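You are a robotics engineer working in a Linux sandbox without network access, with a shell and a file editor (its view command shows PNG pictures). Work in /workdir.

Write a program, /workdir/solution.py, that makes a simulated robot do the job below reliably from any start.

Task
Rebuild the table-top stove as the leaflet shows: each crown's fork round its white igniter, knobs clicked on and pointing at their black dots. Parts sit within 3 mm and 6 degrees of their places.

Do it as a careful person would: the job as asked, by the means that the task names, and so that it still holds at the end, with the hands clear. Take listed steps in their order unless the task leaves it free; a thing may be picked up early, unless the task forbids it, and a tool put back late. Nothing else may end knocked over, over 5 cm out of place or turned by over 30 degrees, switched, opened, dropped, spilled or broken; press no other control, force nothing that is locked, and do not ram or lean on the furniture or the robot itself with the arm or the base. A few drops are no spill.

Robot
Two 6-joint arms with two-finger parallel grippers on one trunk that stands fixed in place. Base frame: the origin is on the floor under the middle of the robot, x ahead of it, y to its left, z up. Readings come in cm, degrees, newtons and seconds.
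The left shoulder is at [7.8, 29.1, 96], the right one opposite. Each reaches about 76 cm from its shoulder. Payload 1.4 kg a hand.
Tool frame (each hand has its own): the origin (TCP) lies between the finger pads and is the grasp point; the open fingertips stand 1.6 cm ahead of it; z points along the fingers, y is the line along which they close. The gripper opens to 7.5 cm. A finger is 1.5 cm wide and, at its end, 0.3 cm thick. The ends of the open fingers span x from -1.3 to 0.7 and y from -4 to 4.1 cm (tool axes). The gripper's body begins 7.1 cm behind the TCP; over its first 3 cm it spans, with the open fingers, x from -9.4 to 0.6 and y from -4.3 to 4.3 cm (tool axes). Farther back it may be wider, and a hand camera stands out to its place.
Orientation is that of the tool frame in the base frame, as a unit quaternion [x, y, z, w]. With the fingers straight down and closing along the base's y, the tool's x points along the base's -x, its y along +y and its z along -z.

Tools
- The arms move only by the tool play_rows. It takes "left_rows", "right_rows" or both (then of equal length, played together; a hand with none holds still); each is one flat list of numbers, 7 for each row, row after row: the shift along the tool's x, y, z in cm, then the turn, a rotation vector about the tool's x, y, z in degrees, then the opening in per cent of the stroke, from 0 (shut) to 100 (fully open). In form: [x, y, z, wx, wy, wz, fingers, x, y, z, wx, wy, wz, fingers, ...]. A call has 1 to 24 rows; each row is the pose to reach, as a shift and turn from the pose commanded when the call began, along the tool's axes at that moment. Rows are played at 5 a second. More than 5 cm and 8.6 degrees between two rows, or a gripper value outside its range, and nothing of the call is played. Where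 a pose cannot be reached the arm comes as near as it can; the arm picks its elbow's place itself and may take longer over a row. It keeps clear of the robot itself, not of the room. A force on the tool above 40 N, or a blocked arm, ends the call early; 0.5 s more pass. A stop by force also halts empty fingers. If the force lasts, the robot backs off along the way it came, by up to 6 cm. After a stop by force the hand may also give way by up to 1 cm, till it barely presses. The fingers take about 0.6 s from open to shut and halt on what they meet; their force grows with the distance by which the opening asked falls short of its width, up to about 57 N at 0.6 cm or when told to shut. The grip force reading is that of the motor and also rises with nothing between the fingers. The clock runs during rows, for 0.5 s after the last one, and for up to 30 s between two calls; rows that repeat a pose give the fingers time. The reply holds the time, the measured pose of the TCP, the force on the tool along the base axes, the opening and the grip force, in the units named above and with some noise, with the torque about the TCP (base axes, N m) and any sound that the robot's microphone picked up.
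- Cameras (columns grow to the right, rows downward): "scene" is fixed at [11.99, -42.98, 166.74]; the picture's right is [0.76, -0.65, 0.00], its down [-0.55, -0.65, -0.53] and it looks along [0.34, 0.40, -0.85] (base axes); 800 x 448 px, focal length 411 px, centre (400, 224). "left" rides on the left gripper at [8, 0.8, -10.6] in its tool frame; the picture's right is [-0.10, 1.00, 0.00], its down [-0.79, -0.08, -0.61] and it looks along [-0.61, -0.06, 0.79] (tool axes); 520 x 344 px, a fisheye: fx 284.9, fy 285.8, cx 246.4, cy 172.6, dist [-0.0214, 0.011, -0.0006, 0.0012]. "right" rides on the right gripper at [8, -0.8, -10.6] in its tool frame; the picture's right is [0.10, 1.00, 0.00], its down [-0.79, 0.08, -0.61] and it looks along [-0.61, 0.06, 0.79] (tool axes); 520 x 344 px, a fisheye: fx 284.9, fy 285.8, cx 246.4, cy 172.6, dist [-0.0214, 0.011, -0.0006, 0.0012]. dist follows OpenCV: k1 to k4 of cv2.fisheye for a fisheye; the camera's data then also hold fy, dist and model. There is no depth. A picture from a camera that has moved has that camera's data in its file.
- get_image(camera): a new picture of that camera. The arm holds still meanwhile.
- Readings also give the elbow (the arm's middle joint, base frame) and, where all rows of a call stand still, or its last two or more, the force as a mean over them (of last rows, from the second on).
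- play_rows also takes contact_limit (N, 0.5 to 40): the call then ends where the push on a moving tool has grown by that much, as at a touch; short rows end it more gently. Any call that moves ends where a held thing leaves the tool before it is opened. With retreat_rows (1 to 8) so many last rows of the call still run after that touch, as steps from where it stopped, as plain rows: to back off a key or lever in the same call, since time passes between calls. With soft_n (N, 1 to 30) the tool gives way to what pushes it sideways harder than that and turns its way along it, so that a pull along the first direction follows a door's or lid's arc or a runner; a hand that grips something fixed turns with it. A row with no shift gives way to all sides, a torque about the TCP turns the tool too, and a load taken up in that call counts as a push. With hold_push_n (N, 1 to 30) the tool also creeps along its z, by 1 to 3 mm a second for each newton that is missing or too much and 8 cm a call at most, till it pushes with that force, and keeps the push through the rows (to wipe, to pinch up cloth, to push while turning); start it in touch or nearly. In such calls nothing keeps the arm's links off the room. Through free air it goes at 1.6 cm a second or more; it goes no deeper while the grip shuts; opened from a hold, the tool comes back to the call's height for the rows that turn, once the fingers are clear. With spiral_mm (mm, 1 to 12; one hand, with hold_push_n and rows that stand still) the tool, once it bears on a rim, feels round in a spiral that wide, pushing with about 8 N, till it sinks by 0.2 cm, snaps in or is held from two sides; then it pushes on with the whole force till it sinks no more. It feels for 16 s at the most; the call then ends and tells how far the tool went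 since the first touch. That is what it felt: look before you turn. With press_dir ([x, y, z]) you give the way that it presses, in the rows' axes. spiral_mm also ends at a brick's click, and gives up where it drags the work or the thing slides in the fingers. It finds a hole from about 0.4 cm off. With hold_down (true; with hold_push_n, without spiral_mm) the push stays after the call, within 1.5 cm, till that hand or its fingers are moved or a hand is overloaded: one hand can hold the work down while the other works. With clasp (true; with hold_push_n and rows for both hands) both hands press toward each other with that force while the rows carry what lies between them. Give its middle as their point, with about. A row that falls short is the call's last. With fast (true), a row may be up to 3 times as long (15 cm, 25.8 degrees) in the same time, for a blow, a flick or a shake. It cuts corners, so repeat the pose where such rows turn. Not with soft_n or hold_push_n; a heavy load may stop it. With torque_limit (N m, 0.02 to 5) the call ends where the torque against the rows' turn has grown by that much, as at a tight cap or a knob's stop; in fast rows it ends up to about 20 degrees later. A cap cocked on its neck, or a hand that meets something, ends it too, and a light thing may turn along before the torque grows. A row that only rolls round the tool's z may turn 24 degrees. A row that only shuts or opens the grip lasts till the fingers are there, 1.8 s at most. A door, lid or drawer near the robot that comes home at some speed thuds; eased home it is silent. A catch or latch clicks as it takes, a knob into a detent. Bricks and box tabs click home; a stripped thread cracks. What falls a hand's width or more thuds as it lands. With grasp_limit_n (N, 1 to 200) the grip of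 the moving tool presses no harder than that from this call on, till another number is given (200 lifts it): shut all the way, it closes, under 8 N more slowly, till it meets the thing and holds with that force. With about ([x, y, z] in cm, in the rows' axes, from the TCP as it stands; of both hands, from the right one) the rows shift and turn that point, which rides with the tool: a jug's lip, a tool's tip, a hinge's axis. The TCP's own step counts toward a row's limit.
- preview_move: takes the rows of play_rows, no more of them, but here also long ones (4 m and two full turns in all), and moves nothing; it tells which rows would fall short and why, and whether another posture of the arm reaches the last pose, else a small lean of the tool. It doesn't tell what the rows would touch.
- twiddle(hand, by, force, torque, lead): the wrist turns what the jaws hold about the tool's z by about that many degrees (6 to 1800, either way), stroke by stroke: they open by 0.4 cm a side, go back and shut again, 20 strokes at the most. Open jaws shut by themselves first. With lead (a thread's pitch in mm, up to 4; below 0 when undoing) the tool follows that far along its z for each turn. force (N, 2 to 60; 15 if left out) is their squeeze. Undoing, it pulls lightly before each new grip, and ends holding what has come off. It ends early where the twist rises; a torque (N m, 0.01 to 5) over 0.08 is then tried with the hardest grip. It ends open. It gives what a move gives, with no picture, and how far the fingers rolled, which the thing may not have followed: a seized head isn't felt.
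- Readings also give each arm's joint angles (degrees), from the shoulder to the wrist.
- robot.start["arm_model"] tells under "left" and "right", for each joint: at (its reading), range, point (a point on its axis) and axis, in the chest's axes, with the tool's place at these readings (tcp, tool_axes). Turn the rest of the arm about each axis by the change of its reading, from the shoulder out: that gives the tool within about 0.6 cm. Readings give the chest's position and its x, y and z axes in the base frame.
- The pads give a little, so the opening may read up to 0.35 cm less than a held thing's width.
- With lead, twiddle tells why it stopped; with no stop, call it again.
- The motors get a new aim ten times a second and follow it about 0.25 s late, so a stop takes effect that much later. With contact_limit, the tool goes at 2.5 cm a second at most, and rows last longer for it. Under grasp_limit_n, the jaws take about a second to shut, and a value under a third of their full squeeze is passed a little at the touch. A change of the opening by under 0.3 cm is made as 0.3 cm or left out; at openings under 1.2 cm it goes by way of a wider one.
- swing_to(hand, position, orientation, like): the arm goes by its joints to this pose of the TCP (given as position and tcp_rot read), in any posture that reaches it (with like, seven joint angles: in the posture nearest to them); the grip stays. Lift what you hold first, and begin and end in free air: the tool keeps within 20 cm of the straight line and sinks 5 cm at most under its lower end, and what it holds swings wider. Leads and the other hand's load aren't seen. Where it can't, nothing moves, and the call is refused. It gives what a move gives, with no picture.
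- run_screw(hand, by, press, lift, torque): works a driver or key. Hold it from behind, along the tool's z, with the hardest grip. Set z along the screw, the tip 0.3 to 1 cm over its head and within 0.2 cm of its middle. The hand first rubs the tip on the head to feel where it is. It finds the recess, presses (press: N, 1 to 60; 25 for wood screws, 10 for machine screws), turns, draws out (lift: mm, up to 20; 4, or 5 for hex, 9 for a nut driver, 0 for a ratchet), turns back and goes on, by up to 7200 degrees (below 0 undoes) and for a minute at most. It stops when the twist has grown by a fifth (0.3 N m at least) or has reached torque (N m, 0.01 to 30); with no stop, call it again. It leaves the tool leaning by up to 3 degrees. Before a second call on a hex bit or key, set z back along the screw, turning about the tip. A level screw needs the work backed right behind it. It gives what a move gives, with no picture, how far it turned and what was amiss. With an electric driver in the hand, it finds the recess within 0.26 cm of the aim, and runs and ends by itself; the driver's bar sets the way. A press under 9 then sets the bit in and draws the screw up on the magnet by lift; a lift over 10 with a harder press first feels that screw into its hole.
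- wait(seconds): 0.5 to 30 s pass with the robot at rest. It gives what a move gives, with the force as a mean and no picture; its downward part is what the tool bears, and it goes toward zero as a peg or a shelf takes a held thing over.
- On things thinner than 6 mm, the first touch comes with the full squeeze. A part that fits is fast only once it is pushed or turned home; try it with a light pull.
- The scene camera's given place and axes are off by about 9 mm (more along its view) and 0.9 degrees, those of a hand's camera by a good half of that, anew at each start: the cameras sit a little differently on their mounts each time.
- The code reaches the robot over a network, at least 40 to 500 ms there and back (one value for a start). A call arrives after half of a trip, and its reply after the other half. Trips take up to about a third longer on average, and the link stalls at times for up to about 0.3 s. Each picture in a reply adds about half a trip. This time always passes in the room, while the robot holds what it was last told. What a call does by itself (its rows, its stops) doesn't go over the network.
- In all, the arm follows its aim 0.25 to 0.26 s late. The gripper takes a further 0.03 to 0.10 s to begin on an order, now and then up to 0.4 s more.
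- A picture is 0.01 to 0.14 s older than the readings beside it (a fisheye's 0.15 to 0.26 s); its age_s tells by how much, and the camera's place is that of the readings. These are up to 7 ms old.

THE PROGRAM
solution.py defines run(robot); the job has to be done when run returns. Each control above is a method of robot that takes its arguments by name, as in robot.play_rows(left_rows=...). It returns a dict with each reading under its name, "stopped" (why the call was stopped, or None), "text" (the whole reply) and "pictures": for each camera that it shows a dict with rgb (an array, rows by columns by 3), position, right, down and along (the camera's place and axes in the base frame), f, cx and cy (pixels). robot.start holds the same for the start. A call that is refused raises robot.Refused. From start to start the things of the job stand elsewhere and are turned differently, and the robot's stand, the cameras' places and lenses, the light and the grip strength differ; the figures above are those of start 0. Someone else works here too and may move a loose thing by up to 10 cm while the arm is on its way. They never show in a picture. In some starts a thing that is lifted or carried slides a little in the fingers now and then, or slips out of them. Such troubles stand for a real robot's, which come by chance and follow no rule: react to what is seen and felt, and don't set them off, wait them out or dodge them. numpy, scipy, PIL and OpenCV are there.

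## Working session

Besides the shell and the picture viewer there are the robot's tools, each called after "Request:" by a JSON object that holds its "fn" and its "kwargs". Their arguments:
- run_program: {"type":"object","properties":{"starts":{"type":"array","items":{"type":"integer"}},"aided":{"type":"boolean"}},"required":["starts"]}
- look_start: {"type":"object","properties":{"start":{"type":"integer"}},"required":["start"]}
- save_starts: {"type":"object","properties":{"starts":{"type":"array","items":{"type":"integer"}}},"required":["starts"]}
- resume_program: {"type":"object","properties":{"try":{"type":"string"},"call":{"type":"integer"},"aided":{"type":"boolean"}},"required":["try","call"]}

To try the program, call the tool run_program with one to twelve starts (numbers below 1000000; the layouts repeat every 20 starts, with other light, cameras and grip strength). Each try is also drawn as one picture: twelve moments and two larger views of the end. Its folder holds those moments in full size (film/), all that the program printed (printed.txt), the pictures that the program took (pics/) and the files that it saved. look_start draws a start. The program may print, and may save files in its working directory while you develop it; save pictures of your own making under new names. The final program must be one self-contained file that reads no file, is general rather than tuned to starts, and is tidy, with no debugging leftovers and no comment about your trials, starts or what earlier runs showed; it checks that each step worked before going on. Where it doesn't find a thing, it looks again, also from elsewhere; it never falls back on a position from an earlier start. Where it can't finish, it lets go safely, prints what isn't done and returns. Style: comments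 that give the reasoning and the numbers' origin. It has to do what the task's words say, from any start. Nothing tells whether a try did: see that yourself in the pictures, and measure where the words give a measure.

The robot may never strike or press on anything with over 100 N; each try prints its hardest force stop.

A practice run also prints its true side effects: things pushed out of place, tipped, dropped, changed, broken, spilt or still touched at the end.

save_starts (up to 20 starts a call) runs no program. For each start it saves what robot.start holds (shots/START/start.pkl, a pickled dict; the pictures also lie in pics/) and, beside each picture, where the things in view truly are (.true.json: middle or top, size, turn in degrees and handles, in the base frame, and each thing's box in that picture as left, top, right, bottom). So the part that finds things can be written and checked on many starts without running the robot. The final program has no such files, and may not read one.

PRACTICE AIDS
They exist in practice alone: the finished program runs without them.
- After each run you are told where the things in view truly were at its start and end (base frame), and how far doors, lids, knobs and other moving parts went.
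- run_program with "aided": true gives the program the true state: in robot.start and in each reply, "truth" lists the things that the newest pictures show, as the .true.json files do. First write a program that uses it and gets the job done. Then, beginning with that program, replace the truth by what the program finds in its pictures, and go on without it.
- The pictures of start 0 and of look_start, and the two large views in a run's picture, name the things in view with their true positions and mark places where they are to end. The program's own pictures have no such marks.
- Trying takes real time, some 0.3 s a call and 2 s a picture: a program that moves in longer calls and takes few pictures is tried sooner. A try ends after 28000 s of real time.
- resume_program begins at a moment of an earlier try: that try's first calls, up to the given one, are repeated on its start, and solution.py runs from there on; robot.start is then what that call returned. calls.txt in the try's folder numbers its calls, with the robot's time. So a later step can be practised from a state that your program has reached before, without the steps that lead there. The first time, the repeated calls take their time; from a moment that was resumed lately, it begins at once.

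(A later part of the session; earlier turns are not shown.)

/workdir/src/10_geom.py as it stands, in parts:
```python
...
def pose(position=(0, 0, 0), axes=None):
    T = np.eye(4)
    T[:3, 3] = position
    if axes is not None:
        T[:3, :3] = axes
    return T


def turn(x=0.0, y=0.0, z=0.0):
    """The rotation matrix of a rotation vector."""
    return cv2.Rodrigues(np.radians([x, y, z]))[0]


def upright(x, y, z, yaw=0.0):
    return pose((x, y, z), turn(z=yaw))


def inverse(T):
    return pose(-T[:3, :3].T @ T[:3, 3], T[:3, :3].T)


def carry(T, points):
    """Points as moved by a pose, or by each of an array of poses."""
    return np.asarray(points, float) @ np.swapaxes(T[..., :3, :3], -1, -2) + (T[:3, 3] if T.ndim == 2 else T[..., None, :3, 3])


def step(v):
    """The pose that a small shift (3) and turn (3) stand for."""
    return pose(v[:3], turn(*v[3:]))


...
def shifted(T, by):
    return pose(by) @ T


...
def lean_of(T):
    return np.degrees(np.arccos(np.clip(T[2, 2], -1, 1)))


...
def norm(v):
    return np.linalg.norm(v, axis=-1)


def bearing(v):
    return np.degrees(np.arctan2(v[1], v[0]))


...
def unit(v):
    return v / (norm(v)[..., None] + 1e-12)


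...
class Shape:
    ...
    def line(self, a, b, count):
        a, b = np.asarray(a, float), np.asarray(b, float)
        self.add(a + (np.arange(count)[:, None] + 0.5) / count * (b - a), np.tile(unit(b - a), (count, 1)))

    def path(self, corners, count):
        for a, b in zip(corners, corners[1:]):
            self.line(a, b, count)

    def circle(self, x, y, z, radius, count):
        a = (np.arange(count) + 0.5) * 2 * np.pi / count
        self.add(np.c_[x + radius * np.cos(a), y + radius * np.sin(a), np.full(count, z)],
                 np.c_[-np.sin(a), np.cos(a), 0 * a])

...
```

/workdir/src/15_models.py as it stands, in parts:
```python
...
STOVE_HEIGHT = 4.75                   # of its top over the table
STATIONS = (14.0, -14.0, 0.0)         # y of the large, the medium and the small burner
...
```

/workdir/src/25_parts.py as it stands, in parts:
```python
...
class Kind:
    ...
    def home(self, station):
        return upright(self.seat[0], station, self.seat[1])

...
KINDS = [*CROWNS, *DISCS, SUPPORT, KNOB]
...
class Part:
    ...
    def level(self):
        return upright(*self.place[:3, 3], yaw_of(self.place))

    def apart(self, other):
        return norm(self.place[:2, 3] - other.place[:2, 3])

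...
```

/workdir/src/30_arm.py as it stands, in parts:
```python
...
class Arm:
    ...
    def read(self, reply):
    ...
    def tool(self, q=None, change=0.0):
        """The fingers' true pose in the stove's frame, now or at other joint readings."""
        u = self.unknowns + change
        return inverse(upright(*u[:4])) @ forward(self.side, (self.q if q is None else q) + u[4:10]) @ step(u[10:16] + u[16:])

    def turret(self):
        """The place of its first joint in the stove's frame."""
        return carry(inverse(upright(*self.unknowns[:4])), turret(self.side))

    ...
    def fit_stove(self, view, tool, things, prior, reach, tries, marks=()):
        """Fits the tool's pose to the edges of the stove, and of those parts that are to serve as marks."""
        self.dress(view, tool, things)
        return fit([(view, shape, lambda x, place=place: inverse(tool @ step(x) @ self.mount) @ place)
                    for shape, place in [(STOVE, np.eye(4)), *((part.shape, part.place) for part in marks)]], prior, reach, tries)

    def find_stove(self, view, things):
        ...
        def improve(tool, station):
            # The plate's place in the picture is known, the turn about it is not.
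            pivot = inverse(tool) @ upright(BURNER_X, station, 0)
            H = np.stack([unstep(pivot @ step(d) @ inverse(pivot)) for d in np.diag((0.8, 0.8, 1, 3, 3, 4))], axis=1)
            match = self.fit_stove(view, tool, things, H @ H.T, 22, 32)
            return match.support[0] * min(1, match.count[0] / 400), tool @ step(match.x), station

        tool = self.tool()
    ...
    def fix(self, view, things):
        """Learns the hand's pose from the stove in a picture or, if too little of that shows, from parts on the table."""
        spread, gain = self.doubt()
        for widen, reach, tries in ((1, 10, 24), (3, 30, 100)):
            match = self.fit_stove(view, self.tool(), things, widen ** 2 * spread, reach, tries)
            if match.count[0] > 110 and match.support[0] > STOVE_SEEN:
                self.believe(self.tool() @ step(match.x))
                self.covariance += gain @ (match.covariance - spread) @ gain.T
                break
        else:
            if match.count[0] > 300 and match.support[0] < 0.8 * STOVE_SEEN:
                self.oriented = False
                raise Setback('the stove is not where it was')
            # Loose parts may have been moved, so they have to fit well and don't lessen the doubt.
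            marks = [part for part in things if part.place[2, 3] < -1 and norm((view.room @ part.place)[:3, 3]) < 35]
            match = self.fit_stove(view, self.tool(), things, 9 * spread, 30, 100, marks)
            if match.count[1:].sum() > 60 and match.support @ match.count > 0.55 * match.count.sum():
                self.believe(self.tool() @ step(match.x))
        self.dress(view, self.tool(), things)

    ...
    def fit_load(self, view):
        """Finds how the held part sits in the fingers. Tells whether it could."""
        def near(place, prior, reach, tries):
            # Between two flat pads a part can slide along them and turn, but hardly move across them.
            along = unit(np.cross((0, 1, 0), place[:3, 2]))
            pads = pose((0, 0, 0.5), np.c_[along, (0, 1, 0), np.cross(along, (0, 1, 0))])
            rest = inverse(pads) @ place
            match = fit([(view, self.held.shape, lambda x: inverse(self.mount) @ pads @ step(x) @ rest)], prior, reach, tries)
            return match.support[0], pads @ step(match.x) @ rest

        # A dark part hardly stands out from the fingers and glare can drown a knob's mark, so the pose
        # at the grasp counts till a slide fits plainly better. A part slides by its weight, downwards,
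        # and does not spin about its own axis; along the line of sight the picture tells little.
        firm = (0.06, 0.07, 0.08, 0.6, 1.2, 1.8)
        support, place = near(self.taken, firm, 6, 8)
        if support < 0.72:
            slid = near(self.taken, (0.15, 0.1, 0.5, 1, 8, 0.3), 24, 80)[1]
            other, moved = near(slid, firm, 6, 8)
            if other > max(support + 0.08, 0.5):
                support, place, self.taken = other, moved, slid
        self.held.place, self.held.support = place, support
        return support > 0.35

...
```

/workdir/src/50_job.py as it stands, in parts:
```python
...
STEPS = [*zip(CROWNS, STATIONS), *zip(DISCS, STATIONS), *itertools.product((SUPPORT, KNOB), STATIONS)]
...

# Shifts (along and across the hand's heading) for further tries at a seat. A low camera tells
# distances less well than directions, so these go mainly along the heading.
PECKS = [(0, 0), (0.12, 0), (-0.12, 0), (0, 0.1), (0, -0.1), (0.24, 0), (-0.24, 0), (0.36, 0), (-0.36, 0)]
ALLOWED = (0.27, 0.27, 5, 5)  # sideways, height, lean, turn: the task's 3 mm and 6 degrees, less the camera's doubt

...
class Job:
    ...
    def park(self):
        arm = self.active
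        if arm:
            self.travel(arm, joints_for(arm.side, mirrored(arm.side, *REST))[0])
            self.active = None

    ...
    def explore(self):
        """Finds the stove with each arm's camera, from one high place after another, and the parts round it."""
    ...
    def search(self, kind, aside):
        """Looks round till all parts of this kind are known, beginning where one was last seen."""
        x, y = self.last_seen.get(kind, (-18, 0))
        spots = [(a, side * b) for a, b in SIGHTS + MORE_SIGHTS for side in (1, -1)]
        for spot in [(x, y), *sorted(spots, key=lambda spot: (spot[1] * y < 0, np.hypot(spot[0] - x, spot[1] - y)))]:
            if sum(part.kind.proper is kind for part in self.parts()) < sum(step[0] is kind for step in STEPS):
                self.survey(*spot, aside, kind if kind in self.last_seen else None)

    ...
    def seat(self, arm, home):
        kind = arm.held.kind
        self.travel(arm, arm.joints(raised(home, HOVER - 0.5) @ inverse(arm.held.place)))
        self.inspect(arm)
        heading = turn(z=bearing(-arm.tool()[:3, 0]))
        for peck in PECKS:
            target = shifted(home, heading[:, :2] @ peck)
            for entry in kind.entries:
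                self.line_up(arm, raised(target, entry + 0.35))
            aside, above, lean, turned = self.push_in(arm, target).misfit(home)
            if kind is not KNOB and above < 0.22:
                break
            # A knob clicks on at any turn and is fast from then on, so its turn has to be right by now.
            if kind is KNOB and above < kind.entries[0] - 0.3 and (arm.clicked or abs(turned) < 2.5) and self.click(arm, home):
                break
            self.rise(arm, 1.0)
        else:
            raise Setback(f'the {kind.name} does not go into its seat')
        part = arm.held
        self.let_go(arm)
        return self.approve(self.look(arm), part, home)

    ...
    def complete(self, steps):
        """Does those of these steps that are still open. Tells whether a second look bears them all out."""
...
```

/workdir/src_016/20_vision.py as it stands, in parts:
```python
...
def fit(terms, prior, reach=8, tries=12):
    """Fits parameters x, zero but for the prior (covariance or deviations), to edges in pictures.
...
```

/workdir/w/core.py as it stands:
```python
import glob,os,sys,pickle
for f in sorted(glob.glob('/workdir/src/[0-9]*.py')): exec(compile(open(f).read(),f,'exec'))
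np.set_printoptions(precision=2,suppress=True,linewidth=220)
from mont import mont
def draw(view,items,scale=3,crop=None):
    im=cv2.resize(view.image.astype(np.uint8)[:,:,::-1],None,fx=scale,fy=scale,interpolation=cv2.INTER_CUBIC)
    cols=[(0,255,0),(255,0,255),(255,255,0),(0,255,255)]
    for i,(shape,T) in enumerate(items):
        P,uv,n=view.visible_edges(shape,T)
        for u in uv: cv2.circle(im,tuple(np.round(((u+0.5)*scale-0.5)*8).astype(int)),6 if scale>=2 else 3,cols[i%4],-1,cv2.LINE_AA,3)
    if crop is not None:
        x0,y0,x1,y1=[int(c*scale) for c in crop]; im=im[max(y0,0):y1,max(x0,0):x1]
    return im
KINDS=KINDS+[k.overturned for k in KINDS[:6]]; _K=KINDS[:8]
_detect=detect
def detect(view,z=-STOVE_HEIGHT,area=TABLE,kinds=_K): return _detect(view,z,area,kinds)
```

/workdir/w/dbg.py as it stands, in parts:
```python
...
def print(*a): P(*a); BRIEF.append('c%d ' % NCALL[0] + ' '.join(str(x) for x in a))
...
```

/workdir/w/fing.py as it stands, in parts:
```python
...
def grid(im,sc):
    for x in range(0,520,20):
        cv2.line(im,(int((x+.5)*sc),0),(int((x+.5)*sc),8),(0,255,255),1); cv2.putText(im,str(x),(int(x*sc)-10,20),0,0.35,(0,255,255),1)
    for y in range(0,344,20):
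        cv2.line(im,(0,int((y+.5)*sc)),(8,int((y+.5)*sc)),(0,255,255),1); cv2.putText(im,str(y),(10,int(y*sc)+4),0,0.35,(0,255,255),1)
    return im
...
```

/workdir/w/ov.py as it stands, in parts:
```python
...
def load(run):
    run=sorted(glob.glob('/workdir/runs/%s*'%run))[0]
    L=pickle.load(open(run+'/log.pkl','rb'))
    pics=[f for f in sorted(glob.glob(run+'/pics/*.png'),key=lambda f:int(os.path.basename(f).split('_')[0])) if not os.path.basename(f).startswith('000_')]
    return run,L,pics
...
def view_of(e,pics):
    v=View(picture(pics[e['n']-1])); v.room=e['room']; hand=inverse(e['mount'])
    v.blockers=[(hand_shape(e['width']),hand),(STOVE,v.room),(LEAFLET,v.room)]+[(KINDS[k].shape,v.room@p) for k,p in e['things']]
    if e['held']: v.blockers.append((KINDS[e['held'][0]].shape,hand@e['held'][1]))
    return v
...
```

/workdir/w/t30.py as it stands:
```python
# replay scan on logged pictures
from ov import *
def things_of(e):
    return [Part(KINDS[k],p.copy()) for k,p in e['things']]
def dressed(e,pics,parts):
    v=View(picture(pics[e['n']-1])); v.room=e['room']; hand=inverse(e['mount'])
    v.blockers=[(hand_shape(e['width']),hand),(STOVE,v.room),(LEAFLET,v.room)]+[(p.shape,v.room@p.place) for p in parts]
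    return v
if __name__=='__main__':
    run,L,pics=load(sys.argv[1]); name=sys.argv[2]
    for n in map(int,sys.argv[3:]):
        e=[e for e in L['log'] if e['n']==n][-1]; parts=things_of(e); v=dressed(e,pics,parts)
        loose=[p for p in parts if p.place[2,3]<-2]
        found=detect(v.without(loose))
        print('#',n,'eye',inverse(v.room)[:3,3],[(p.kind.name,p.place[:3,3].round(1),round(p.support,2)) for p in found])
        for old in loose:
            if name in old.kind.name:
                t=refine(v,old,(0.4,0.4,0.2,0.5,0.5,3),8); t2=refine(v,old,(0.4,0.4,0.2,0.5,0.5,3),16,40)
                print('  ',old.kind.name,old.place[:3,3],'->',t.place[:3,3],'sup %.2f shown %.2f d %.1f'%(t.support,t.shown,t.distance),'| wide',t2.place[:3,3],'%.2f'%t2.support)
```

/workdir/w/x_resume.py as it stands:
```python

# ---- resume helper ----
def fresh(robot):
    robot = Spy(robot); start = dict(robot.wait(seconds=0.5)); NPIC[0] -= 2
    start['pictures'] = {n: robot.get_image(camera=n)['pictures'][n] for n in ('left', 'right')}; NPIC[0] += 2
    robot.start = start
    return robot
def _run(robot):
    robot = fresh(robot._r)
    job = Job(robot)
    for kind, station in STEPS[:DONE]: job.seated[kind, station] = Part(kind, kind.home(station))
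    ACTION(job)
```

```bash
cd /workdir/w && cat > t58.py <<'EOF'
# replay of in-grip fits; the error of the last (seated) inspect, and of the first ones for grips that needed no peck
from ov import *
import collections
def seqs():
    for r in sorted(glob.glob('/workdir/runs/016*')+glob.glob('/workdir/runs/02[2-9]*')):
        L=pickle.load(open(r+'/log.pkl','rb')); pics=[f for f in sorted(glob.glob(r+'/pics/*.png'),key=lambda f:int(os.path.basename(f).split('_')[0])) if not os.path.basename(f).startswith('000_')]
        seq=[]
        for e in L['log']:
            if e['held'] and 'taken' in e and 'seat' in e['ctx']: seq.append(e)
            else:
                if seq and 'home' in e and 'seat' in e['ctx']: yield os.path.basename(r),seq,pics
                seq=[]
def loadfit(view,shape,mount,taken,firm,slide,margin):
    def near(place, prior, reach, tries):
        along = unit(np.cross((0, 1, 0), place[:3, 2]))
        pads = pose((0, 0, 0.5), np.c_[along, (0, 1, 0), np.cross(along, (0, 1, 0))])
        rest = inverse(pads) @ place
        match = fit([(view, shape, lambda x: inverse(mount) @ pads @ step(x) @ rest)], prior, reach, tries)
        return match.support[0], pads @ step(match.x) @ rest
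    support, place = near(taken, firm, 6, 8); s=0
    if support < 0.72:
        slid = near(taken, slide, 24, 80)[1]; other, moved = near(slid, firm, 6, 8)
        if other > max(support + margin, 0.5): support, place, taken, s = other, moved, slid, 1
    return support,place,taken,s
F=(0.06, 0.07, 0.08, 0.6, 1.2, 1.8)
V={'now':(F,(0.15,0.1,0.5,1,8,0.3),0.08),'x05':(F,(0.05,0.1,0.5,1,8,0.3),0.08),'x05f03':((0.03,)+F[1:],(0.05,0.1,0.5,1,8,0.3),0.08),'none':(F,(0.01,)*6,1)}
if __name__=='__main__':
    out=[]
    for name,seq,pics in seqs():
        kind=KINDS[seq[0]['held'][0]]; views=[view_of(e,pics) for e in seq]
        tilt=180-lean_of(seq[0]['tool']); row=dict(name=name,n=seq[0]['n'],kind=kind.name.split()[-1],tilt=tilt,len=len(seq))
        for k,v in V.items():
            taken=seq[0]['taken']; slides=0; sups=[]
            for e,view in zip(seq,views):
                sup,place,taken,s=loadfit(view,kind.shape,e['mount'],taken,*v); slides+=s; sups.append(sup)
            T=e['tool']@place; y=min(STATIONS,key=lambda y:abs(y-T[1,3])); d=T[:3,3]-kind.home(y)[:3,3]; h=level(bearing(-e['tool'][:3,0]))
            row[k]=(d@h,np.cross(h,d)[2],d[2],slides,min(sups))
        out.append(row)
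    pickle.dump(out,open('t58.pkl','wb'))
    for kind in ('crown','disc','support','knob'):
        for k in V:
            x=np.array([r[k] for r in out if r['kind']==kind]); print(kind,k,len(x),'mean',x[:,:3].mean(0),'sd',x[:,:3].std(0),'>0.2:',(norm(x[:,:2])>0.2).sum(),'slid',(x[:,3]>0).sum())
    for r in out:
        if any(norm(np.array(r[k][:2]))>0.2 for k in V) and r['kind']!='support': print(r['name'],r['n'],r['kind'],'%.0f'%r['tilt'],r['len'],*['%s'%np.round(r[k],2) for k in V])
EOF
timeout 570 python t58.py | cut -c1-200
```

```text
crown now 75 mean [ 0.03 -0.01  0.02] sd [0.06 0.03 0.02] >0.2: 1 slid 2
crown x05 75 mean [ 0.03 -0.01  0.02] sd [0.06 0.03 0.02] >0.2: 1 slid 2
crown x05f03 75 mean [ 0.03 -0.01  0.02] sd [0.06 0.03 0.02] >0.2: 1 slid 2
crown none 75 mean [ 0.03 -0.01  0.03] sd [0.06 0.03 0.05] >0.2: 1 slid 0
disc now 76 mean [ 0.05  0.01 -0.01] sd [0.09 0.05 0.05] >0.2: 7 slid 14
disc x05 76 mean [ 0.05  0.01 -0.  ] sd [0.09 0.06 0.05] >0.2: 7 slid 11
disc x05f03 76 mean [ 0.05  0.01 -0.  ] sd [0.09 0.06 0.05] >0.2: 6 slid 12
disc none 76 mean [ 0.05  0.01 -0.  ] sd [0.09 0.06 0.05] >0.2: 7 slid 0
support now 75 mean [ 0.05 -0.    0.02] sd [0.06 0.06 0.03] >0.2: 0 slid 4
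support x05 75 mean [ 0.05 -0.    0.02] sd [0.06 0.06 0.03] >0.2: 0 slid 4
support x05f03 75 mean [ 0.03 -0.    0.03] sd [0.07 0.06 0.03] >0.2: 0 slid 4
support none 75 mean [ 0.05 -0.01  0.02] sd [0.06 0.06 0.03] >0.2: 0 slid 0
knob now 75 mean [-0.05 -0.01  0.13] sd [0.09 0.03 0.05] >0.2: 5 slid 15
knob x05 75 mean [-0.03 -0.01  0.12] sd [0.09 0.03 0.05] >0.2: 4 slid 6
knob x05f03 75 mean [-0.02 -0.01  0.11] sd [0.09 0.03 0.05] >0.2: 2 slid 10
knob none 75 mean [-0.01 -0.01  0.11] sd [0.08 0.03 0.06] >0.2: 3 slid 0
016_start1 46 disc 47 4 [0.2  0.01 0.02 0.   0.55] [0.2  0.01 0.02 0.   0.55] [0.21 0.02 0.02 0.   0.55] [0.2  0.01 0.02 0.   0.55]
016_start16 65 disc 20 4 [ 0.21  0.04 -0.1   1.    0.72] [ 0.23  0.04 -0.12  1.    0.72] [ 0.24  0.04 -0.12  1.    0.72] [ 0.25 -0.08 -0.1   0.    0.56]
016_start18 132 knob 35 9 [-0.23 -0.01  0.26  1.    0.55] [-0.13 -0.    0.23  1.    0.49] [-0.12  0.    0.23  1.    0.44] [-0.09 -0.02  0.22  0.    0.44]
016_start8 66 disc 35 5 [ 0.21 -0.09  0.09  0.    0.51] [ 0.21 -0.09  0.09  0.    0.51] [ 0.2  -0.09  0.09  0.    0.5 ] [ 0.21 -0.09  0.09  0.    0.51]
022_start18 61 disc 31 5 [-0.2  -0.01  0.13  0.    0.53] [-0.2  -0.01  0.13  0.    0.53] [-0.22 -0.02  0.14  0.    0.54] [-0.2  -0.01  0.13  0.    0.53]
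022_start18 126 knob 19 3 [-0.26 -0.01  0.01  0.    0.81] [-0.26 -0.01  0.01  0.    0.81] [-0.28 -0.01  0.02  0.    0.8 ] [-0.26 -0.01  0.01  0.    0.81]
023_start0 129 knob 26 19 [-0.42  0.07  0.11  5.    0.61] [-0.42  0.07  0.11  4.    0.6 ] [-0.42  0.07  0.11  4.    0.6 ] [ 0.32 -0.15 -0.13  0.    0.17]
023_start17 65 disc 41 3 [0.19 0.08 0.03 0.   0.57] [0.19 0.08 0.03 0.   0.57] [0.18 0.08 0.03 0.   0.57] [0.19 0.08 0.03 0.   0.57]
023_start3 66 disc 46 11 [-0.21 -0.08  0.08  1.    0.5 ] [-0.2  -0.03  0.08  0.    0.45] [-0.22 -0.03  0.08  0.    0.47] [-0.2  -0.03  0.08  0.    0.45]
023_start5 60 disc 34 4 [ 0.3  -0.02  0.02  0.    0.71] [ 0.3  -0.02  0.02  0.    0.71] [ 0.3  -0.02  0.02  0.    0.7 ] [ 0.3  -0.02  0.02  0.    0.71]
023_start7 43 crown 50 4 [ 0.2  -0.13  0.02  0.    0.58] [ 0.2  -0.13  0.02  0.    0.58] [ 0.2  -0.13  0.02  0.    0.58] [ 0.2  -0.13  0.02  0.    0.58]
023_start9 127 knob 34 11 [-0.36  0.02  0.07  3.    0.61] [-0.21 -0.    0.05  3.    0.53] [-0.19 -0.01  0.05  3.    0.52] [ 0.18  0.07 -0.09  0.    0.36]
023_start9 153 knob 31 3 [-0.25 -0.02  0.09  0.    0.59] [-0.25 -0.02  0.09  0.    0.59] [-0.11  0.    0.03  1.    0.67] [-0.25 -0.02  0.09  0.    0.59]
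```

```bash
cd /workdir && python - <<'EOF'
import re,pickle,numpy as np
for r,k in (('023_start0','knob'),('023_start13','disc')):
    t=open('runs/'+r+'/log.txt').read(); L=pickle.load(open('runs/'+r+'/log.pkl','rb')); E={e['n']:e for e in L['log']}
    for b in t.split('\nTAKE ')[1:]:
        if b.count('push_in')==7:
            for l in b.split('\n'):
                m=re.search(r'#(\d+)',l)
                if 'loose' in l or 'push_in' in l or 'press' in l: continue
                extra=''
                if m:
                    e=E[int(m.group(1))]; st=[x for x in e['truth'] if x['name']=='table-top stove'][0]; a=np.radians(st['yaw']+90)
                    if e['held']:
                        T=e['tool']@e['held'][1]
                        c=[np.array([[np.cos(a),np.sin(a)],[-np.sin(a),np.cos(a)]])@(np.array(x['centre'][:2])-st['centre'][:2]) for x in e['truth'] if k in x['name']]
                        z=[(x['centre'][2],x['tilt']) for x in e['truth'] if k in x['name']]; i=np.argmin([np.linalg.norm(p-T[:2,3]) for p in c]); extra='| true %s %s'%(c[i].round(1),z[i])
                print(re.sub(r' +',' ',l)[:135],extra)
EOF
```

```text
knob left [-19.66 -12.44 -4.76] tilt 25 head -33 cost 3.9 final c545 
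 #125 c548 fix 0.57/149 d0.13 
 close [-19.71 -12.41 -4.72] -18.9 miss [ 0.06 -0.28 -4.12] 
 #126 c551 fix NO 0.53/92 d0.29 marks 0.56/93 d0.08 
 close [-19.74 -12.37 -4.68] -19.1 miss [ 0.13 -0.08 -0.25] 
 #127 c554 fix NO 0.59/88 d0.20 marks 0.60/93 d0.12 
 close [-19.73 -12.37 -4.67] -19.2 miss [ 0.17 -0.02 0.21] 
 #128 c560 fix NO 0.58/96 d0.11 marks 0.60/93 d0.07 
 close [-19.74 -12.35 -4.65] -19.2 miss [-0.13 -0.15 0.07] 
seat c562  
 #129 c565 fix 0.69/236 d0.29 load 0.74 SLID [ 0.1 -0.3 -0.1 -0.9 -3.6 -0.3] at [-7.88 -0. 4.73] lean 3.2 yaw 0.3 w 3.24 | true [-7.6 -0.1] (84.6, 0)
 #130 c570 fix 0.66/183 d0.22 load 0.68 [ 0. -0. -0. -0. -0.1 -0.5] at [-7.45 0.22 1.76] lean 0.1 yaw 0.5 w 3.24 | true [-7.2  0.1] (81.6, 3)
 #131 c574 fix 0.70/189 d0.06 load 0.67 [ 0. -0. -0. 0. -0.1 -0.3] at [-7.64 -0.04 1.6 ] lean 0.2 yaw -0.5 w 3.24 | true [-7.4 -0.1] (81.5, 3)
 #132 c578 fix 0.66/188 d0.17 load 0.66 [ 0. -0. -0. -0.1 -1.2 -0.7] at [-7.49 -0.11 1.52] lean 0.2 yaw 0.5 w 3.22 | true [-7.3 -0.2] (81.4, 2)
 #133 c584 fix 0.67/200 d0.18 load 0.66 [ 0. -0. -0. -0.2 -1.4 -0.9] at [-7.6 -0.08 1.54] lean 0.3 yaw 0.1 w 3.22 | true [-7.4 -0.2] (81.4, 2)
 #134 c587 fix 0.69/191 d0.05 load 0.65 [ 0. -0. -0. -0.2 -1.5 -0.8] at [-7.55 0.02 1.56] lean 0.2 yaw 0.0 w 3.22 | true [-7.3 -0.1] (81.4, 2)
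 #135 c591 fix 0.67/176 d0.23 load 0.69 SLID [ 0.2 -0.1 -0.1 -1.1 -5.1 -0.7] at [-7.23 -0.2 1.56] lean 2.3 yaw -0.1 w 3.22 | true [-6.9 -0.3] (81.4, 0)
 #136 c596 fix 0.61/188 d0.09 load 0.67 [ 0. 0. 0. -0.1 -0.2 -0.4] at [-7.8 0.07 1.58] lean 0.4 yaw 0.4 w 3.22 | true [-7.5 -0.1] (81.4, 2)
 #137 c600 fix 0.61/171 d0.17 load 0.67 SLID [ 0.1 -0. -0. -1.1 -3.8 -0.7] at [-7.24 -0.32 1.51] lean 2.1 yaw 0.0 w 3.22 | true [-6.9 -0.5] (81.4, 1)
 #138 c607 fix 0.64/195 d0.09 load 0.72 [-0. 0. -0. 0. 0.2 -0.3] at [-7.59 0.11 1.85] lean 0.4 yaw 0.3 w 3.22 | true [-7.3  0. ] (81.7, 2)
 #139 c611 fix 0.59/172 d0.14 load 0.69 [ 0. -0. -0. -0.4 -1.5 -0.8] at [-7.22 -0.13 1.53] lean 0.3 yaw 0.3 w 3.22 | true [-6.9 -0.3] (81.4, 1)
 #140 c618 fix 0.56/153 d0.22 load 0.66 [ 0. -0. -0. -0.5 -1.6 -0.8] at [-7.57 0.11 1.57] lean 0.3 yaw 0.1 w 3.22 | true [-7.2 -0.1] (81.4, 1)
 #141 c621 fix 0.60/173 d0.04 load 0.63 [ 0. -0. -0. -0.5 -1.4 -0.4] at [-7.61 -0.02 1.56] lean 0.2 yaw -0.3 w 3.22 | true [-7.3 -0.2] (81.4, 1)
 #142 c625 fix 0.60/162 d0.15 load 0.67 SLID [ 0.1 -0. -0.1 -2. -3.2 0.4] at [-7.09 -0.39 1.54] lean 1.0 yaw -0.3 w 3.22 | true [-6.7 -0.6] (81.4, 1)
 #143 c630 fix 0.62/182 d0.27 load 0.68 [ 0. -0. 0. -0. -0.8 -0.6] at [-7.57 -0.28 1.51] lean 0.9 yaw 0.4 w 3.22 | true [-7.2 -0.4] (81.4, 1)
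 #144 c636 fix 0.66/181 d0.12 load 0.73 [ 0. -0. 0. -0.1 -0.6 -0.5] at [-7.33 0.03 1.84] lean 0.2 yaw -0.0 w 3.22 | true [-6.9 -0.1] (81.7, 1)
 #145 c640 fix 0.63/173 d0.19 load 0.75 SLID [ 0. -0. 0. -0.8 -3.9 -0.3] at [-6.71 -0.37 1.47] lean 1.4 yaw 0.0 w 3.22 | true [-6.3 -0.5] (81.4, 1)
 #146 c646 fix 0.67/178 d0.18 load 0.77 [-0. 0. 0. -0. 0.1 -0.4] at [-7.88 0.15 1.64] lean 0.3 yaw 0.4 w 3.22 | true [-7.5  0. ] (81.5, 1)
 SOUND heard: snap 
 #147 c650 fix 0.59/125 d0.11 load 0.75 [ 0. 0. -0. -0. -0.3 -0.3] at [-7.97 0.19 0.29] lean 0.2 yaw -0.1 w 3.22 | true [-7.6  0. ] (80.2, 0)
 click c650  
 let_go c651  
 #148 c656 fix 0.53/236 d0.13 
 SITS knob 0.66 [0.13 0.08 2.23 1.15] 
review c656  
 survey c656 [ 0. 14.] 
clear_hand c658  
 Setback: something holds the left arm back. 
review c659  
 survey c659 [ 0. 14.] 
 #149 c662 fix 0.68/226 d0.10 
 SITS pan support 0.53 [ 0.13 0.04 0.48 -0.23] 
 SITS knob 0.80 [ 0.06 -0.02 0.43 -0.29] 
 survey c662 [0. 0.] 
 #150 c665 fix 0.73/225 d0.15 
 SITS pan support 0.58 [ 0.05 0.04 0.19 -0.26] 
 SITS knob 0.85 [ 0.03 -0.01 0.56 0.72] 
 survey c665 [ 0. -14.] 
 #151 c669 fix 0.69/258 d0.21 
 SITS pan support 0.63 [ 0.08 -0.05 0.17 0.18] 
 SITS knob 0.83 [0.04 0.02 0.39 0.73] 
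 
small disc right [-15.8 -35.98 -4.76] tilt 52 head 15 cost 8.1 final c294 
 #68 c297 fix 0.52/622 d0.18 
 close [-15.73 -35.98 -4.7 ] 0.0 miss [ 0.06 -0.02 -4.97] 
 #69 c300 fix NO 0.62/92 d0.56 marks 0.57/191 d0.32 
 close [-15.77 -35.99 -4.71] 0.0 miss [-0.49 -0.03 -0.12] 
 #70 c304 fix NO 0.63/85 d0.23 marks 0.61/198 d0.04 
 close [-15.8 -35.99 -4.71] 0.0 miss [ 0.02 -0.03 -0.02] 
seat c306  
 #71 c309 fix 0.73/284 d0.26 load 0.62 [ 0. -0. -0. -0. -0.7 -0.1] at [ 3.15 -0.36 5.57] lean 1.3 yaw 14.7 w 3.95 | true [ 3.3 -0.3] (84.9, 1)
 #72 c313 fix 0.70/392 d0.07 load 0.64 [ 0. -0. -0. -0. 0.2 -0.1] at [ 3.01 -0.05 2.43] lean 0.8 yaw 15.1 w 3.95 | true [3.1 0. ] (81.7, 1)
 #73 c317 fix 0.69/368 d0.28 load 0.72 [ 0. -0. -0. 0.1 0. -0.1] at [3.34 0.35 2.28] lean 1.2 yaw 14.9 w 3.95 | true [3.4 0.4] (81.6, 1)
 #74 c324 fix 0.69/388 d0.05 load 0.59 [ 0. -0. -0. -0.1 0.5 -0.1] at [3.13 0.01 2.47] lean 0.3 yaw 14.9 w 3.95 | true [3.3 0.1] (81.8, 0)
 #75 c328 fix 0.68/361 d0.14 load 0.71 [ 0. -0. -0. 0. -0.1 -0. ] at [3.6 0.38 2.29] lean 0.9 yaw 14.8 w 3.95 | true [3.7 0.5] (81.6, 1)
 #76 c333 fix 0.68/404 d0.12 load 0.60 [ 0. -0. -0. -0. 0.2 -0.1] at [ 2.85 -0.13 2.5 ] lean 0.3 yaw 15.0 w 3.95 | true [ 3.  -0.1] (81.8, 0)
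 #77 c337 fix 0.71/378 d0.10 load 0.69 [-0. -0. -0. -0.1 0.6 -0.1] at [3.21 0.2 2.29] lean 1.3 yaw 15.0 w 3.95 | true [3.3 0.3] (81.6, 1)
 #78 c344 fix 0.69/403 d0.06 load 0.58 [ 0. -0. -0. -0. -0.1 -0.1] at [2.88 0.13 2.5 ] lean 0.8 yaw 15.3 w 3.95 | true [3.  0.2] (81.8, 0)
 #79 c348 fix 0.71/369 d0.10 load 0.71 [-0. -0. -0. -0. 0.2 -0. ] at [3.29 0.27 2.28] lean 1.3 yaw 14.7 w 3.95 | true [3.4 0.3] (81.6, 1)
 #80 c355 fix 0.67/406 d0.26 load 0.67 [ 0. -0. -0. -0.1 0.2 -0.1] at [2.89 0.16 2.28] lean 0.4 yaw 15.6 w 3.95 | true [3.  0.2] (81.6, 1)
 #81 c359 fix 0.67/390 d0.06 load 0.65 [ 0. -0. -0. -0. 0.2 -0.1] at [ 3.01 -0.13 2.56] lean 0.1 yaw 14.9 w 3.95 | true [ 3.1 -0.1] (81.9, 0)
 #82 c363 fix 0.68/374 d0.16 load 0.70 [-0. -0. -0. -0. 0.2 -0. ] at [3.39 0.07 2.28] lean 1.8 yaw 14.9 w 3.95 | true [3.5 0.1] (81.6, 2)
 #83 c369 fix 0.70/378 d0.17 load 0.68 [ 0. -0. -0. -0.1 0.2 -0.1] at [3.26 0.02 2.53] lean 0.0 yaw 15.0 w 3.95 | true [3.4 0.1] (81.9, 0)
 #84 c373 fix 0.69/362 d0.07 load 0.70 [ 0. -0. -0. 0. 0.2 -0.1] at [3.61 0.27 2.28] lean 1.4 yaw 14.7 w 3.95 | true [3.7 0.3] (81.6, 2)
 #85 c380 fix 0.68/404 d0.07 load 0.68 [ 0. -0. -0. 0. 0. -0.1] at [ 2.79 -0.06 2.77] lean 0.1 yaw 15.1 w 3.95 | true [2.9 0. ] (82.1, 0)
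 #86 c384 fix 0.67/396 d0.07 load 0.67 [ 0. -0. -0. 0.1 -0.2 -0.1] at [ 2.88 -0.04 1.68] lean 0.1 yaw 14.7 w 3.95 | true [3. 0.] (81.0, 0)
 let_go c384  
 #87 c389 fix 0.72/278 d0.12 
 SITS small disc 0.78 [ 0.09 -0.04 0.54 0. ] 
review c389  
 survey c389 [ 0. -14.] 
 #88 c392 fix 0.70/684 d0.26 
 SITS medium disc 0.69 [ 0.06 -0.04 0.28 0. ] 
 survey c392 [0. 0.] 
 #89 c395 fix 0.69/594 d0.20 
 SITS small disc 0.75 [ 0.03 -0.03 0.32 0. ] 
 survey c395 [ 0. 14.] 
 #90 c399 fix 0.77/550 d0.12 
 SITS large disc 0.76 [0.02 0.02 0.16 0. ] 
```

```bash
cd /workdir/w && cat > t59.py <<'EOF'
from t58 import *
import matplotlib; matplotlib.use('Agg'); import matplotlib.pyplot as plt
fig,ax=plt.subplots(1,3,figsize=(16,6)); rng=np.random.default_rng(0); sk=collections.defaultdict(list)
for name,seq,pics in seqs():
    kind=KINDS[seq[0]['held'][0]]; k=kind.name.split()[-1]
    if k=='support': continue
    def true(e):
        st=[t for t in e['truth'] if t['name']=='table-top stove'][0]; S=upright(*st['centre'][:2],78.75,st['yaw']+90); W=S@e['tool']@e['held'][1]
        c=[t['centre'] for t in e['truth'] if k in t['name']]; return turn(z=-st['yaw']-90)@min(c,key=lambda c:norm(np.array(c[:2])-W[:2,3]))
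    ref=true(seq[-1]); pushes=[i for i,e in enumerate(seq) if e['ctx'][-1]=='push_in']
    for i in pushes:
        a,b=seq[i-1],seq[i]; ok=i==pushes[-1]; h=turn(z=bearing(-a['tool'][:3,0]))
        out=turn(z=bearing(a['tool'][:2,3]-carry(inverse(upright(*a['u'][:4])),turret(1 if a['hand']=='left' else -1))[:2]))
        d=(true(a)-ref)@out; e=(true(b)-ref)@out; j=rng.normal(0,0.012,2); A=ax[['crown','disc','knob'].index(k)]
        A.plot(*(d[:2]+j),'g.' if ok else 'rx')
        if not ok: A.annotate('',e[:2],d[:2]+j,arrowprops=dict(arrowstyle='->',color='0.7')); sk[k].append(np.r_[(e-d)[:2],((e-d)@out.T@h)[:2]])
for A,t in zip(ax,['crown','disc','knob']): A.set_title(t+' (x = outward from the shoulder)'); A.set_aspect(1); A.grid(); A.set_xlim(-.6,1.3); A.set_ylim(-.7,.7)
plt.tight_layout(); plt.savefig('a.png',dpi=90)
for k,v in sk.items(): print(k,len(v),np.mean(v,0),np.std(v,0))
EOF
python t59.py
```

```text
Traceback (most recent call last):
  File "/workdir/w/t59.py", line 2, in <module>
    import matplotlib; matplotlib.use('Agg'); import matplotlib.pyplot as plt
    ^^^^^^^^^^^^^^^^^
ModuleNotFoundError: No module named 'matplotlib'
```

View /workdir/w/a.png

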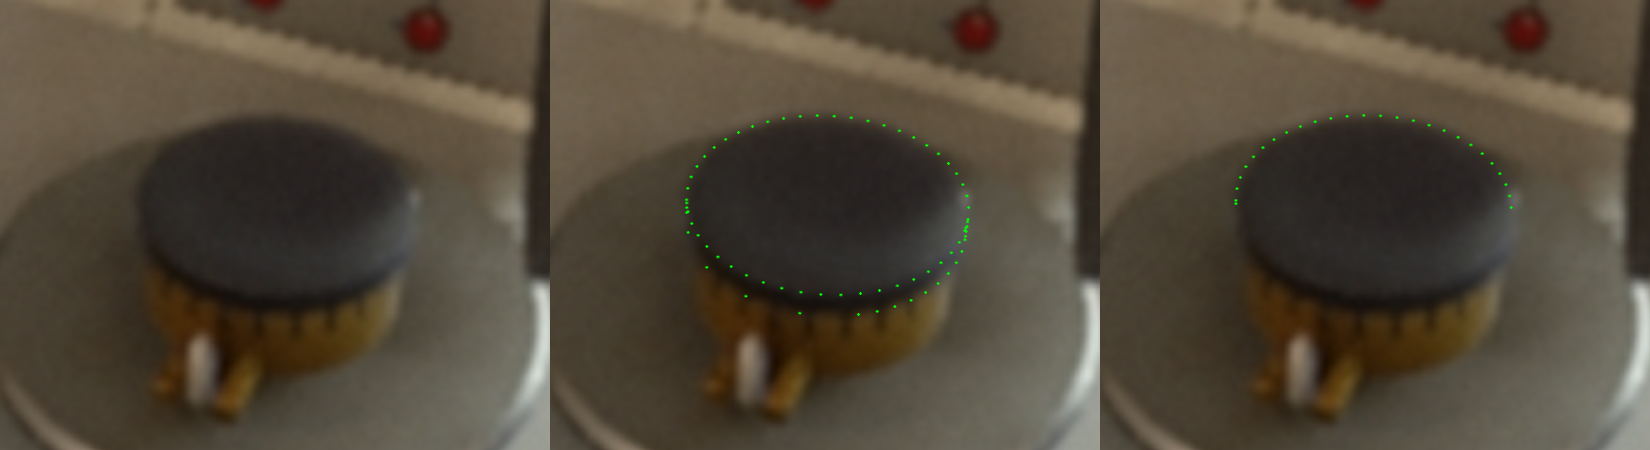

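```bash
cd /workdir/w && python - <<'EOF'
s=open('t59.py').read()
s=s.replace("import matplotlib; matplotlib.use('Agg'); import matplotlib.pyplot as plt\n","")
s=s.replace("fig,ax=plt.subplots(1,3,figsize=(16,6));","ax=[np.full((420,500,3),255,np.uint8) for _ in range(3)]; px=lambda p:(int(170+p[0]*300),int(210-p[1]*300))\nfor A in ax:\n    for g in np.arange(-6,12)/10: cv2.line(A,px((g,-1)),px((g,1)),(225,)*3 if g else (0,0,0)); cv2.line(A,px((-1,g)),px((2,g)),(225,)*3 if g else (0,0,0))\n").replace("\n rng","\nrng")
s=s.replace("A.plot(*(d[:2]+j),'g.' if ok else 'rx')","cv2.circle(A,px(d[:2]+j),3,(0,160,0) if ok else (0,0,255),-1)")
s=s.replace("A.annotate('',e[:2],d[:2]+j,arrowprops=dict(arrowstyle='->',color='0.7'))","cv2.arrowedLine(A,px(d[:2]+j),px(e),(200,150,150),1,cv2.LINE_AA,0,0.05)")
s=s[:s.index("for A,t in zip")]+"cv2.imwrite('a.png',np.hstack(ax))\nfor k,v in sk.items(): print(k,len(v),np.mean(v,0),np.std(v,0))\n"
open('t59.py','w').write(s)
EOF
python t59.py
```

```text
knob 15 [ 0.44 -0.03  0.43 -0.03] [0.25 0.04 0.25 0.13]
disc 18 [ 0.42 -0.03  0.41 -0.03] [0.1  0.14 0.09 0.17]
crown 3 [0.8  0.09 0.71 0.38] [0.18 0.06 0.15 0.13]
```

View /workdir/w/a.png

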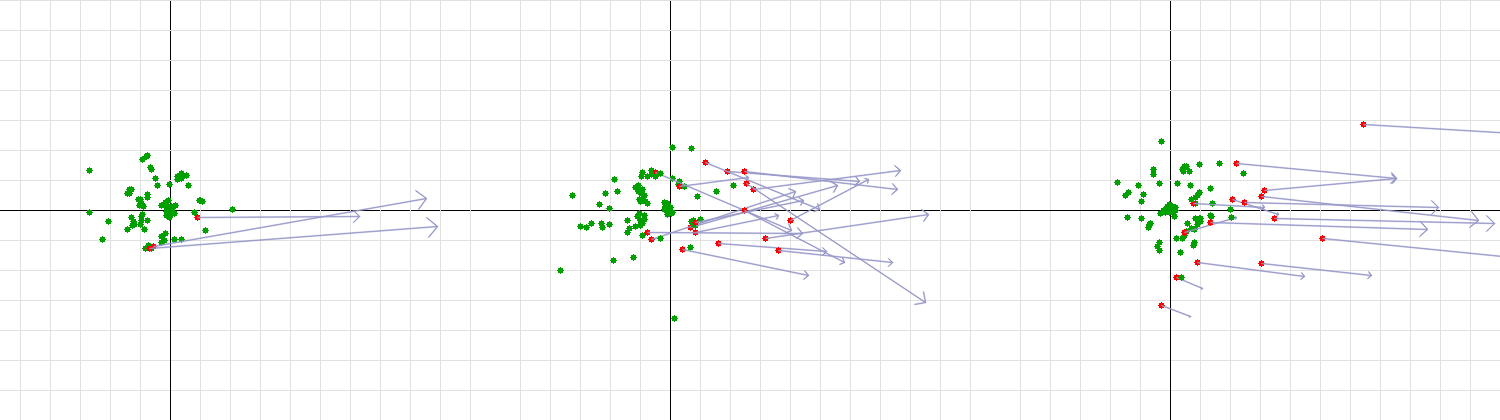

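```bash
cd /workdir && python - <<'EOF'
p='src/30_arm.py'; s=open(p).read()
s=s.replace("firm = (0.06, 0.07, 0.08, 0.6, 1.2, 1.8)","firm = (0.04, 0.07, 0.08, 0.6, 1.2, 1.8)").replace("(0.15, 0.1, 0.5, 1, 8, 0.3), 24, 80","(0.06, 0.1, 0.5, 1, 8, 0.3), 24, 80")
open(p,'w').write(s)
p='src/50_job.py'; s=open(p).read()
old=s[s.index("# Shifts (along and across"):s.index("ALLOWED =")]
new='''# Shifts (away from the shoulder, and sideways) for one try after another at a seat. Pressed on a rim, the
# soft arm skids outwards by some 4 mm, so a part that lands a little short slides in, and one that lands beyond never does.
PECKS = [(-0.1, 0), (-0.26, 0), (-0.18, 0.13), (-0.18, -0.13), (0.05, 0), (-0.42, 0), (-0.2, 0.26), (-0.2, -0.26), (0.2, 0)]
'''
s=s.replace(old,new)
s=s.replace('''        heading = turn(z=bearing(-arm.tool()[:3, 0]))
        for peck in PECKS:
            target = shifted(home, heading[:, :2] @ peck)
''','''        outwards = turn(z=bearing(home[:3, 3] - arm.turret()))
        for peck in PECKS:
            target = shifted(home, outwards[:, :2] @ peck)
''')
open(p,'w').write(s)
EOF
cat > w/x5.py <<'EOF'
DONE = 12
ALLOWED = (0.27, 0.27, 5, 3)
def ACTION(job):
    job.explore()
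    any(job.complete(STEPS) for _ in range(4))
    job.park()
EOF
./mk.sh w/x_resume.py w/x5.py; tail -3 runs/023_start9/calls.txt | cut -c1-150
```

```text
738 979.6 s wait
739 979.7 s get_image
740 985.0 s play_rows
```

Request:
{"fn": "resume_program", "kwargs": {"try": "023_start9", "call": 740, "aided": true}}

```text
start 9: the program ran to its end; ended at 999 s after 15 calls; force stops 0; side effects: none; picture: runs/024_start9/film.png
truly, at the start (base frame, cm): table-top stove middle [66.1, -12.0, 77.4], turned -91.0 degrees; large burner crown middle [47.2, -1.1, 74.8], turned -155.0 degrees; large burner disc middle [55.0, -41.5, 74.6], turned -66.0 degrees; pan support middle [71.1, 22.5, 76.1], turned -103.0 degrees; small burner crown middle [49.7, -21.7, 74.8], turned 139.0 degrees; small burner disc middle [56.2, -49.8, 74.6], turned 8.0 degrees; pan support middle [72.4, -44.5, 76.1], turned -21.0 degrees; medium burner crown middle [47.9, -11.2, 74.8], turned 178.0 degrees; medium burner disc middle [42.3, -47.3, 74.6], turned 69.0 degrees; pan support middle [51.8, 20.1, 76.1], turned -51.0 degrees; red stove knob middle [49.1, 7.4, 75.2], turned -51.0 degrees; red stove knob middle [42.2, -29.3, 75.2], turned 75.0 degrees; red stove knob middle [49.1, -33.4, 75.2], turned -47.0 degrees
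truly, at the end (base frame, cm): table-top stove middle [66.1, -12.0, 77.4], turned -91.0 degrees; large burner crown middle [68.8, 2.0, 80.2], turned -91.0 degrees; large burner disc middle [69.4, 2.0, 81.0], turned -37.0 degrees; pan support middle [69.2, -12.0, 80.9], turned 178.0 degrees; small burner crown middle [68.6, -12.0, 80.2], turned -92.0 degrees; small burner disc middle [69.2, -12.0, 81.0], turned 68.0 degrees; pan support middle [69.0, -25.9, 80.9], turned -1.0 degrees; medium burner crown middle [68.4, -26.0, 80.2], turned -90.0 degrees; medium burner disc middle [69.0, -26.0, 81.0], turned 114.0 degrees; pan support middle [69.4, 1.9, 80.9], turned -91.0 degrees; red stove knob middle [58.7, 2.1, 80.2], turned -96.0 degrees; red stove knob middle [58.5, -11.9, 80.2], turned -93.0 degrees; red stove knob middle [58.3, -25.9, 80.2], turned -90.0 degrees
c15 Traceback (most recent call last):
  File "solution.py",
calls 15 pics 6 robot time 998.6 real 20
```

```bash
cd /workdir && tail -25 runs/024_start9/log.txt | cut -c1-170
```

```text
explore c3 
Traceback (most recent call last):
  File "solution.py", line 1767, in run
    try: _run(Spy(robot))
         ~~~~^^^^^^^^^^^^
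  File "solution.py", line 1784, in _run
    ACTION(job)
    ~~~~~~^^^^^
  File "solution.py", line 1788, in ACTION
    job.explore()
    ~~~~~~~~~~~^^
  File "solution.py", line 1711, in g
    try: r = f(*a, **k)
             ~^^^^^^^^^
  File "solution.py", line 1416, in explore
    raise Setback(f'the {arm.name} camera does not find the stove')
<run_path>.Setback: the right camera does not find the stove
```

```bash
cd /workdir/w && ls ../runs/024_start9/pics | grep png | tr '\n' ' '; cat t42.py | head -20; python - <<'EOF'
import cv2,glob,numpy as np
f=sorted(glob.glob('/workdir/runs/024_start9/pics/*right.png'))[-4:]
ims=[cv2.imread(x)[::-1,::-1] for x in f]
cv2.imwrite('a.png',np.vstack([np.hstack(ims[:2]),np.hstack(ims[2:])]))
EOF
```

```text
800_left.png 801_right.png 804_right.png 807_right.png 810_right.png 813_right.png from t30 import *
def fake_arm(e):
    arm=Arm.__new__(Arm); arm.side=1 if e['hand']=='left' else -1; arm.name=e['hand']; arm.unknowns=e['u'].copy(); arm.mount=e['mount']; arm.width=e['width']; arm.q=e['q']; arm.opening=0; arm.mishaps=[]
    arm.held=e['held'] and Part(KINDS[e['held'][0]],e['held'][1]); return arm
if __name__=='__main__':
  for r,n,c0 in (('016_start13',93,403),('016_start17',92,409),('016_start15',94,423)):
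    run,L,pics=load(r); e=[e for e in L['log'] if e['n']==n][-1]; arm=fake_arm(e); arm.held.place=e['taken']
    start=[c for c in L['calls'] if c['call']==c0][0]['q']; q=[c for c in L['calls'] if c['call']==c0+1][0]['q']; ob=Obstacles(things_of(e))
    print(r,start,q)
    for arch in (0,3,6,10,15,22):
        curve=lambda s: start+s*(q-start)+arch*(1-(2*s-1)**4)*np.array([0,-1,0,0.7,0,0])
        tools=np.array([arm.tool(curve(s)) for s in np.linspace(0,1,31)])
        rh=ob.round_hand(tools,0.67); rl=ob.round_load(arm.held,tools); room=np.minimum(rh,rl)
        ends=[room[i]-0.3+0.2*norm(tools[:,:2,3]-tools[i,:2,3]) for i in (0,-1)]
        print(arch,'%.2f'%(min(0.0,(room-np.minimum(2.2,np.minimum(*ends))).min())-0.02*arch),'load',rl[14:].round(1),'hand',rh[14:].min().round(1))
```

View /workdir/w/a.png

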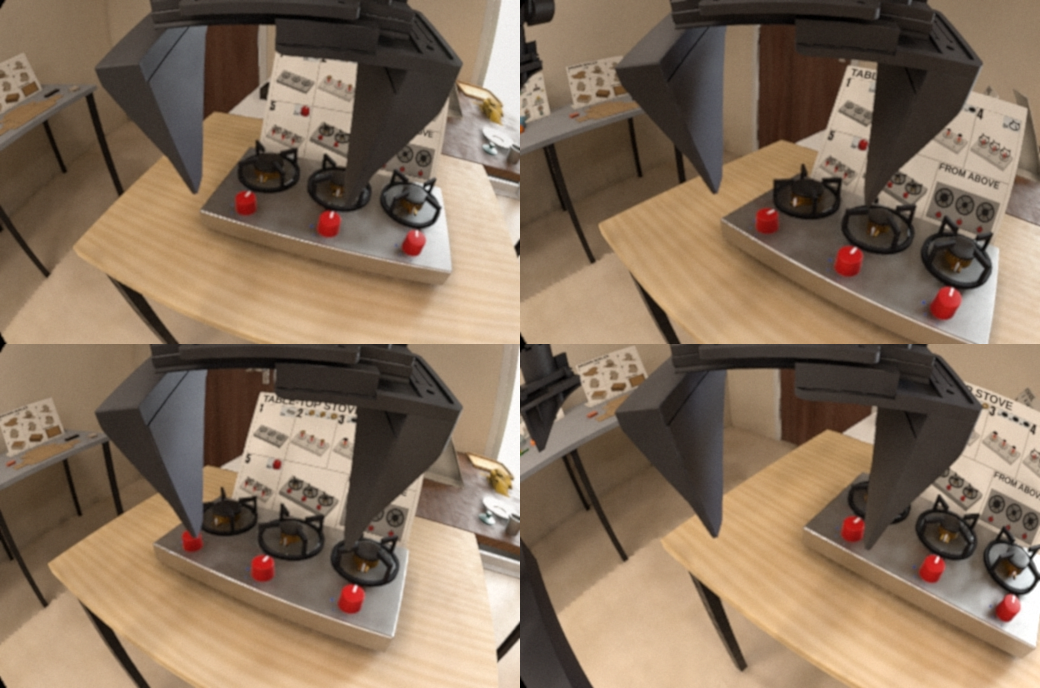

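```bash
cd /workdir && python - <<'EOF'
p='src/30_arm.py'; s=open(p).read()
s=s.replace('''            match = self.fit_stove(view, tool, things, H @ H.T, 22, 32)
            return match.support[0] * min(1, match.count[0] / 400), tool @ step(match.x), station
''','''            match = self.fit_stove(view, tool, things, H @ H.T, 22, 32, [part for part in things if not part.on_table()])
            return match.support @ match.count / max(400, match.count.sum()), tool @ step(match.x), station
''')
s=s.replace("if part.place[2, 3] < -1 and norm","if part.on_table() and norm")
open(p,'w').write(s)
p='src/25_parts.py'; s=open(p).read()
s=s.replace('''    def apart(self, other):''','''    def on_table(self):
        return self.place[2, 3] < -STOVE_HEIGHT / 2

    def apart(self, other):''')
open(p,'w').write(s)
import pickle,glob,numpy as np
x=np.array([(e['cnt'],e['sup']) for r in glob.glob('runs/016*')+glob.glob('runs/02[23]*') for e in pickle.load(open(r+'/log.pkl','rb'))['log']])
for lo,hi in ((60,110),(110,150),(150,200),(200,300),(300,2000)):
    y=x[(x[:,0]>lo)&(x[:,0]<=hi),1]; print(lo,hi,len(y),np.sort(y)[:5].round(2))
EOF
./mk.sh w/x_resume.py w/x5.py
```

```text
60 110 236 [0.38 0.47 0.48 0.5  0.5 ]
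110 150 153 [0.47 0.47 0.48 0.49 0.5 ]
150 200 258 [0.46 0.47 0.47 0.48 0.49]
200 300 580 [0.47 0.47 0.48 0.48 0.48]
300 2000 1641 [0.43 0.44 0.45 0.46 0.46]
```

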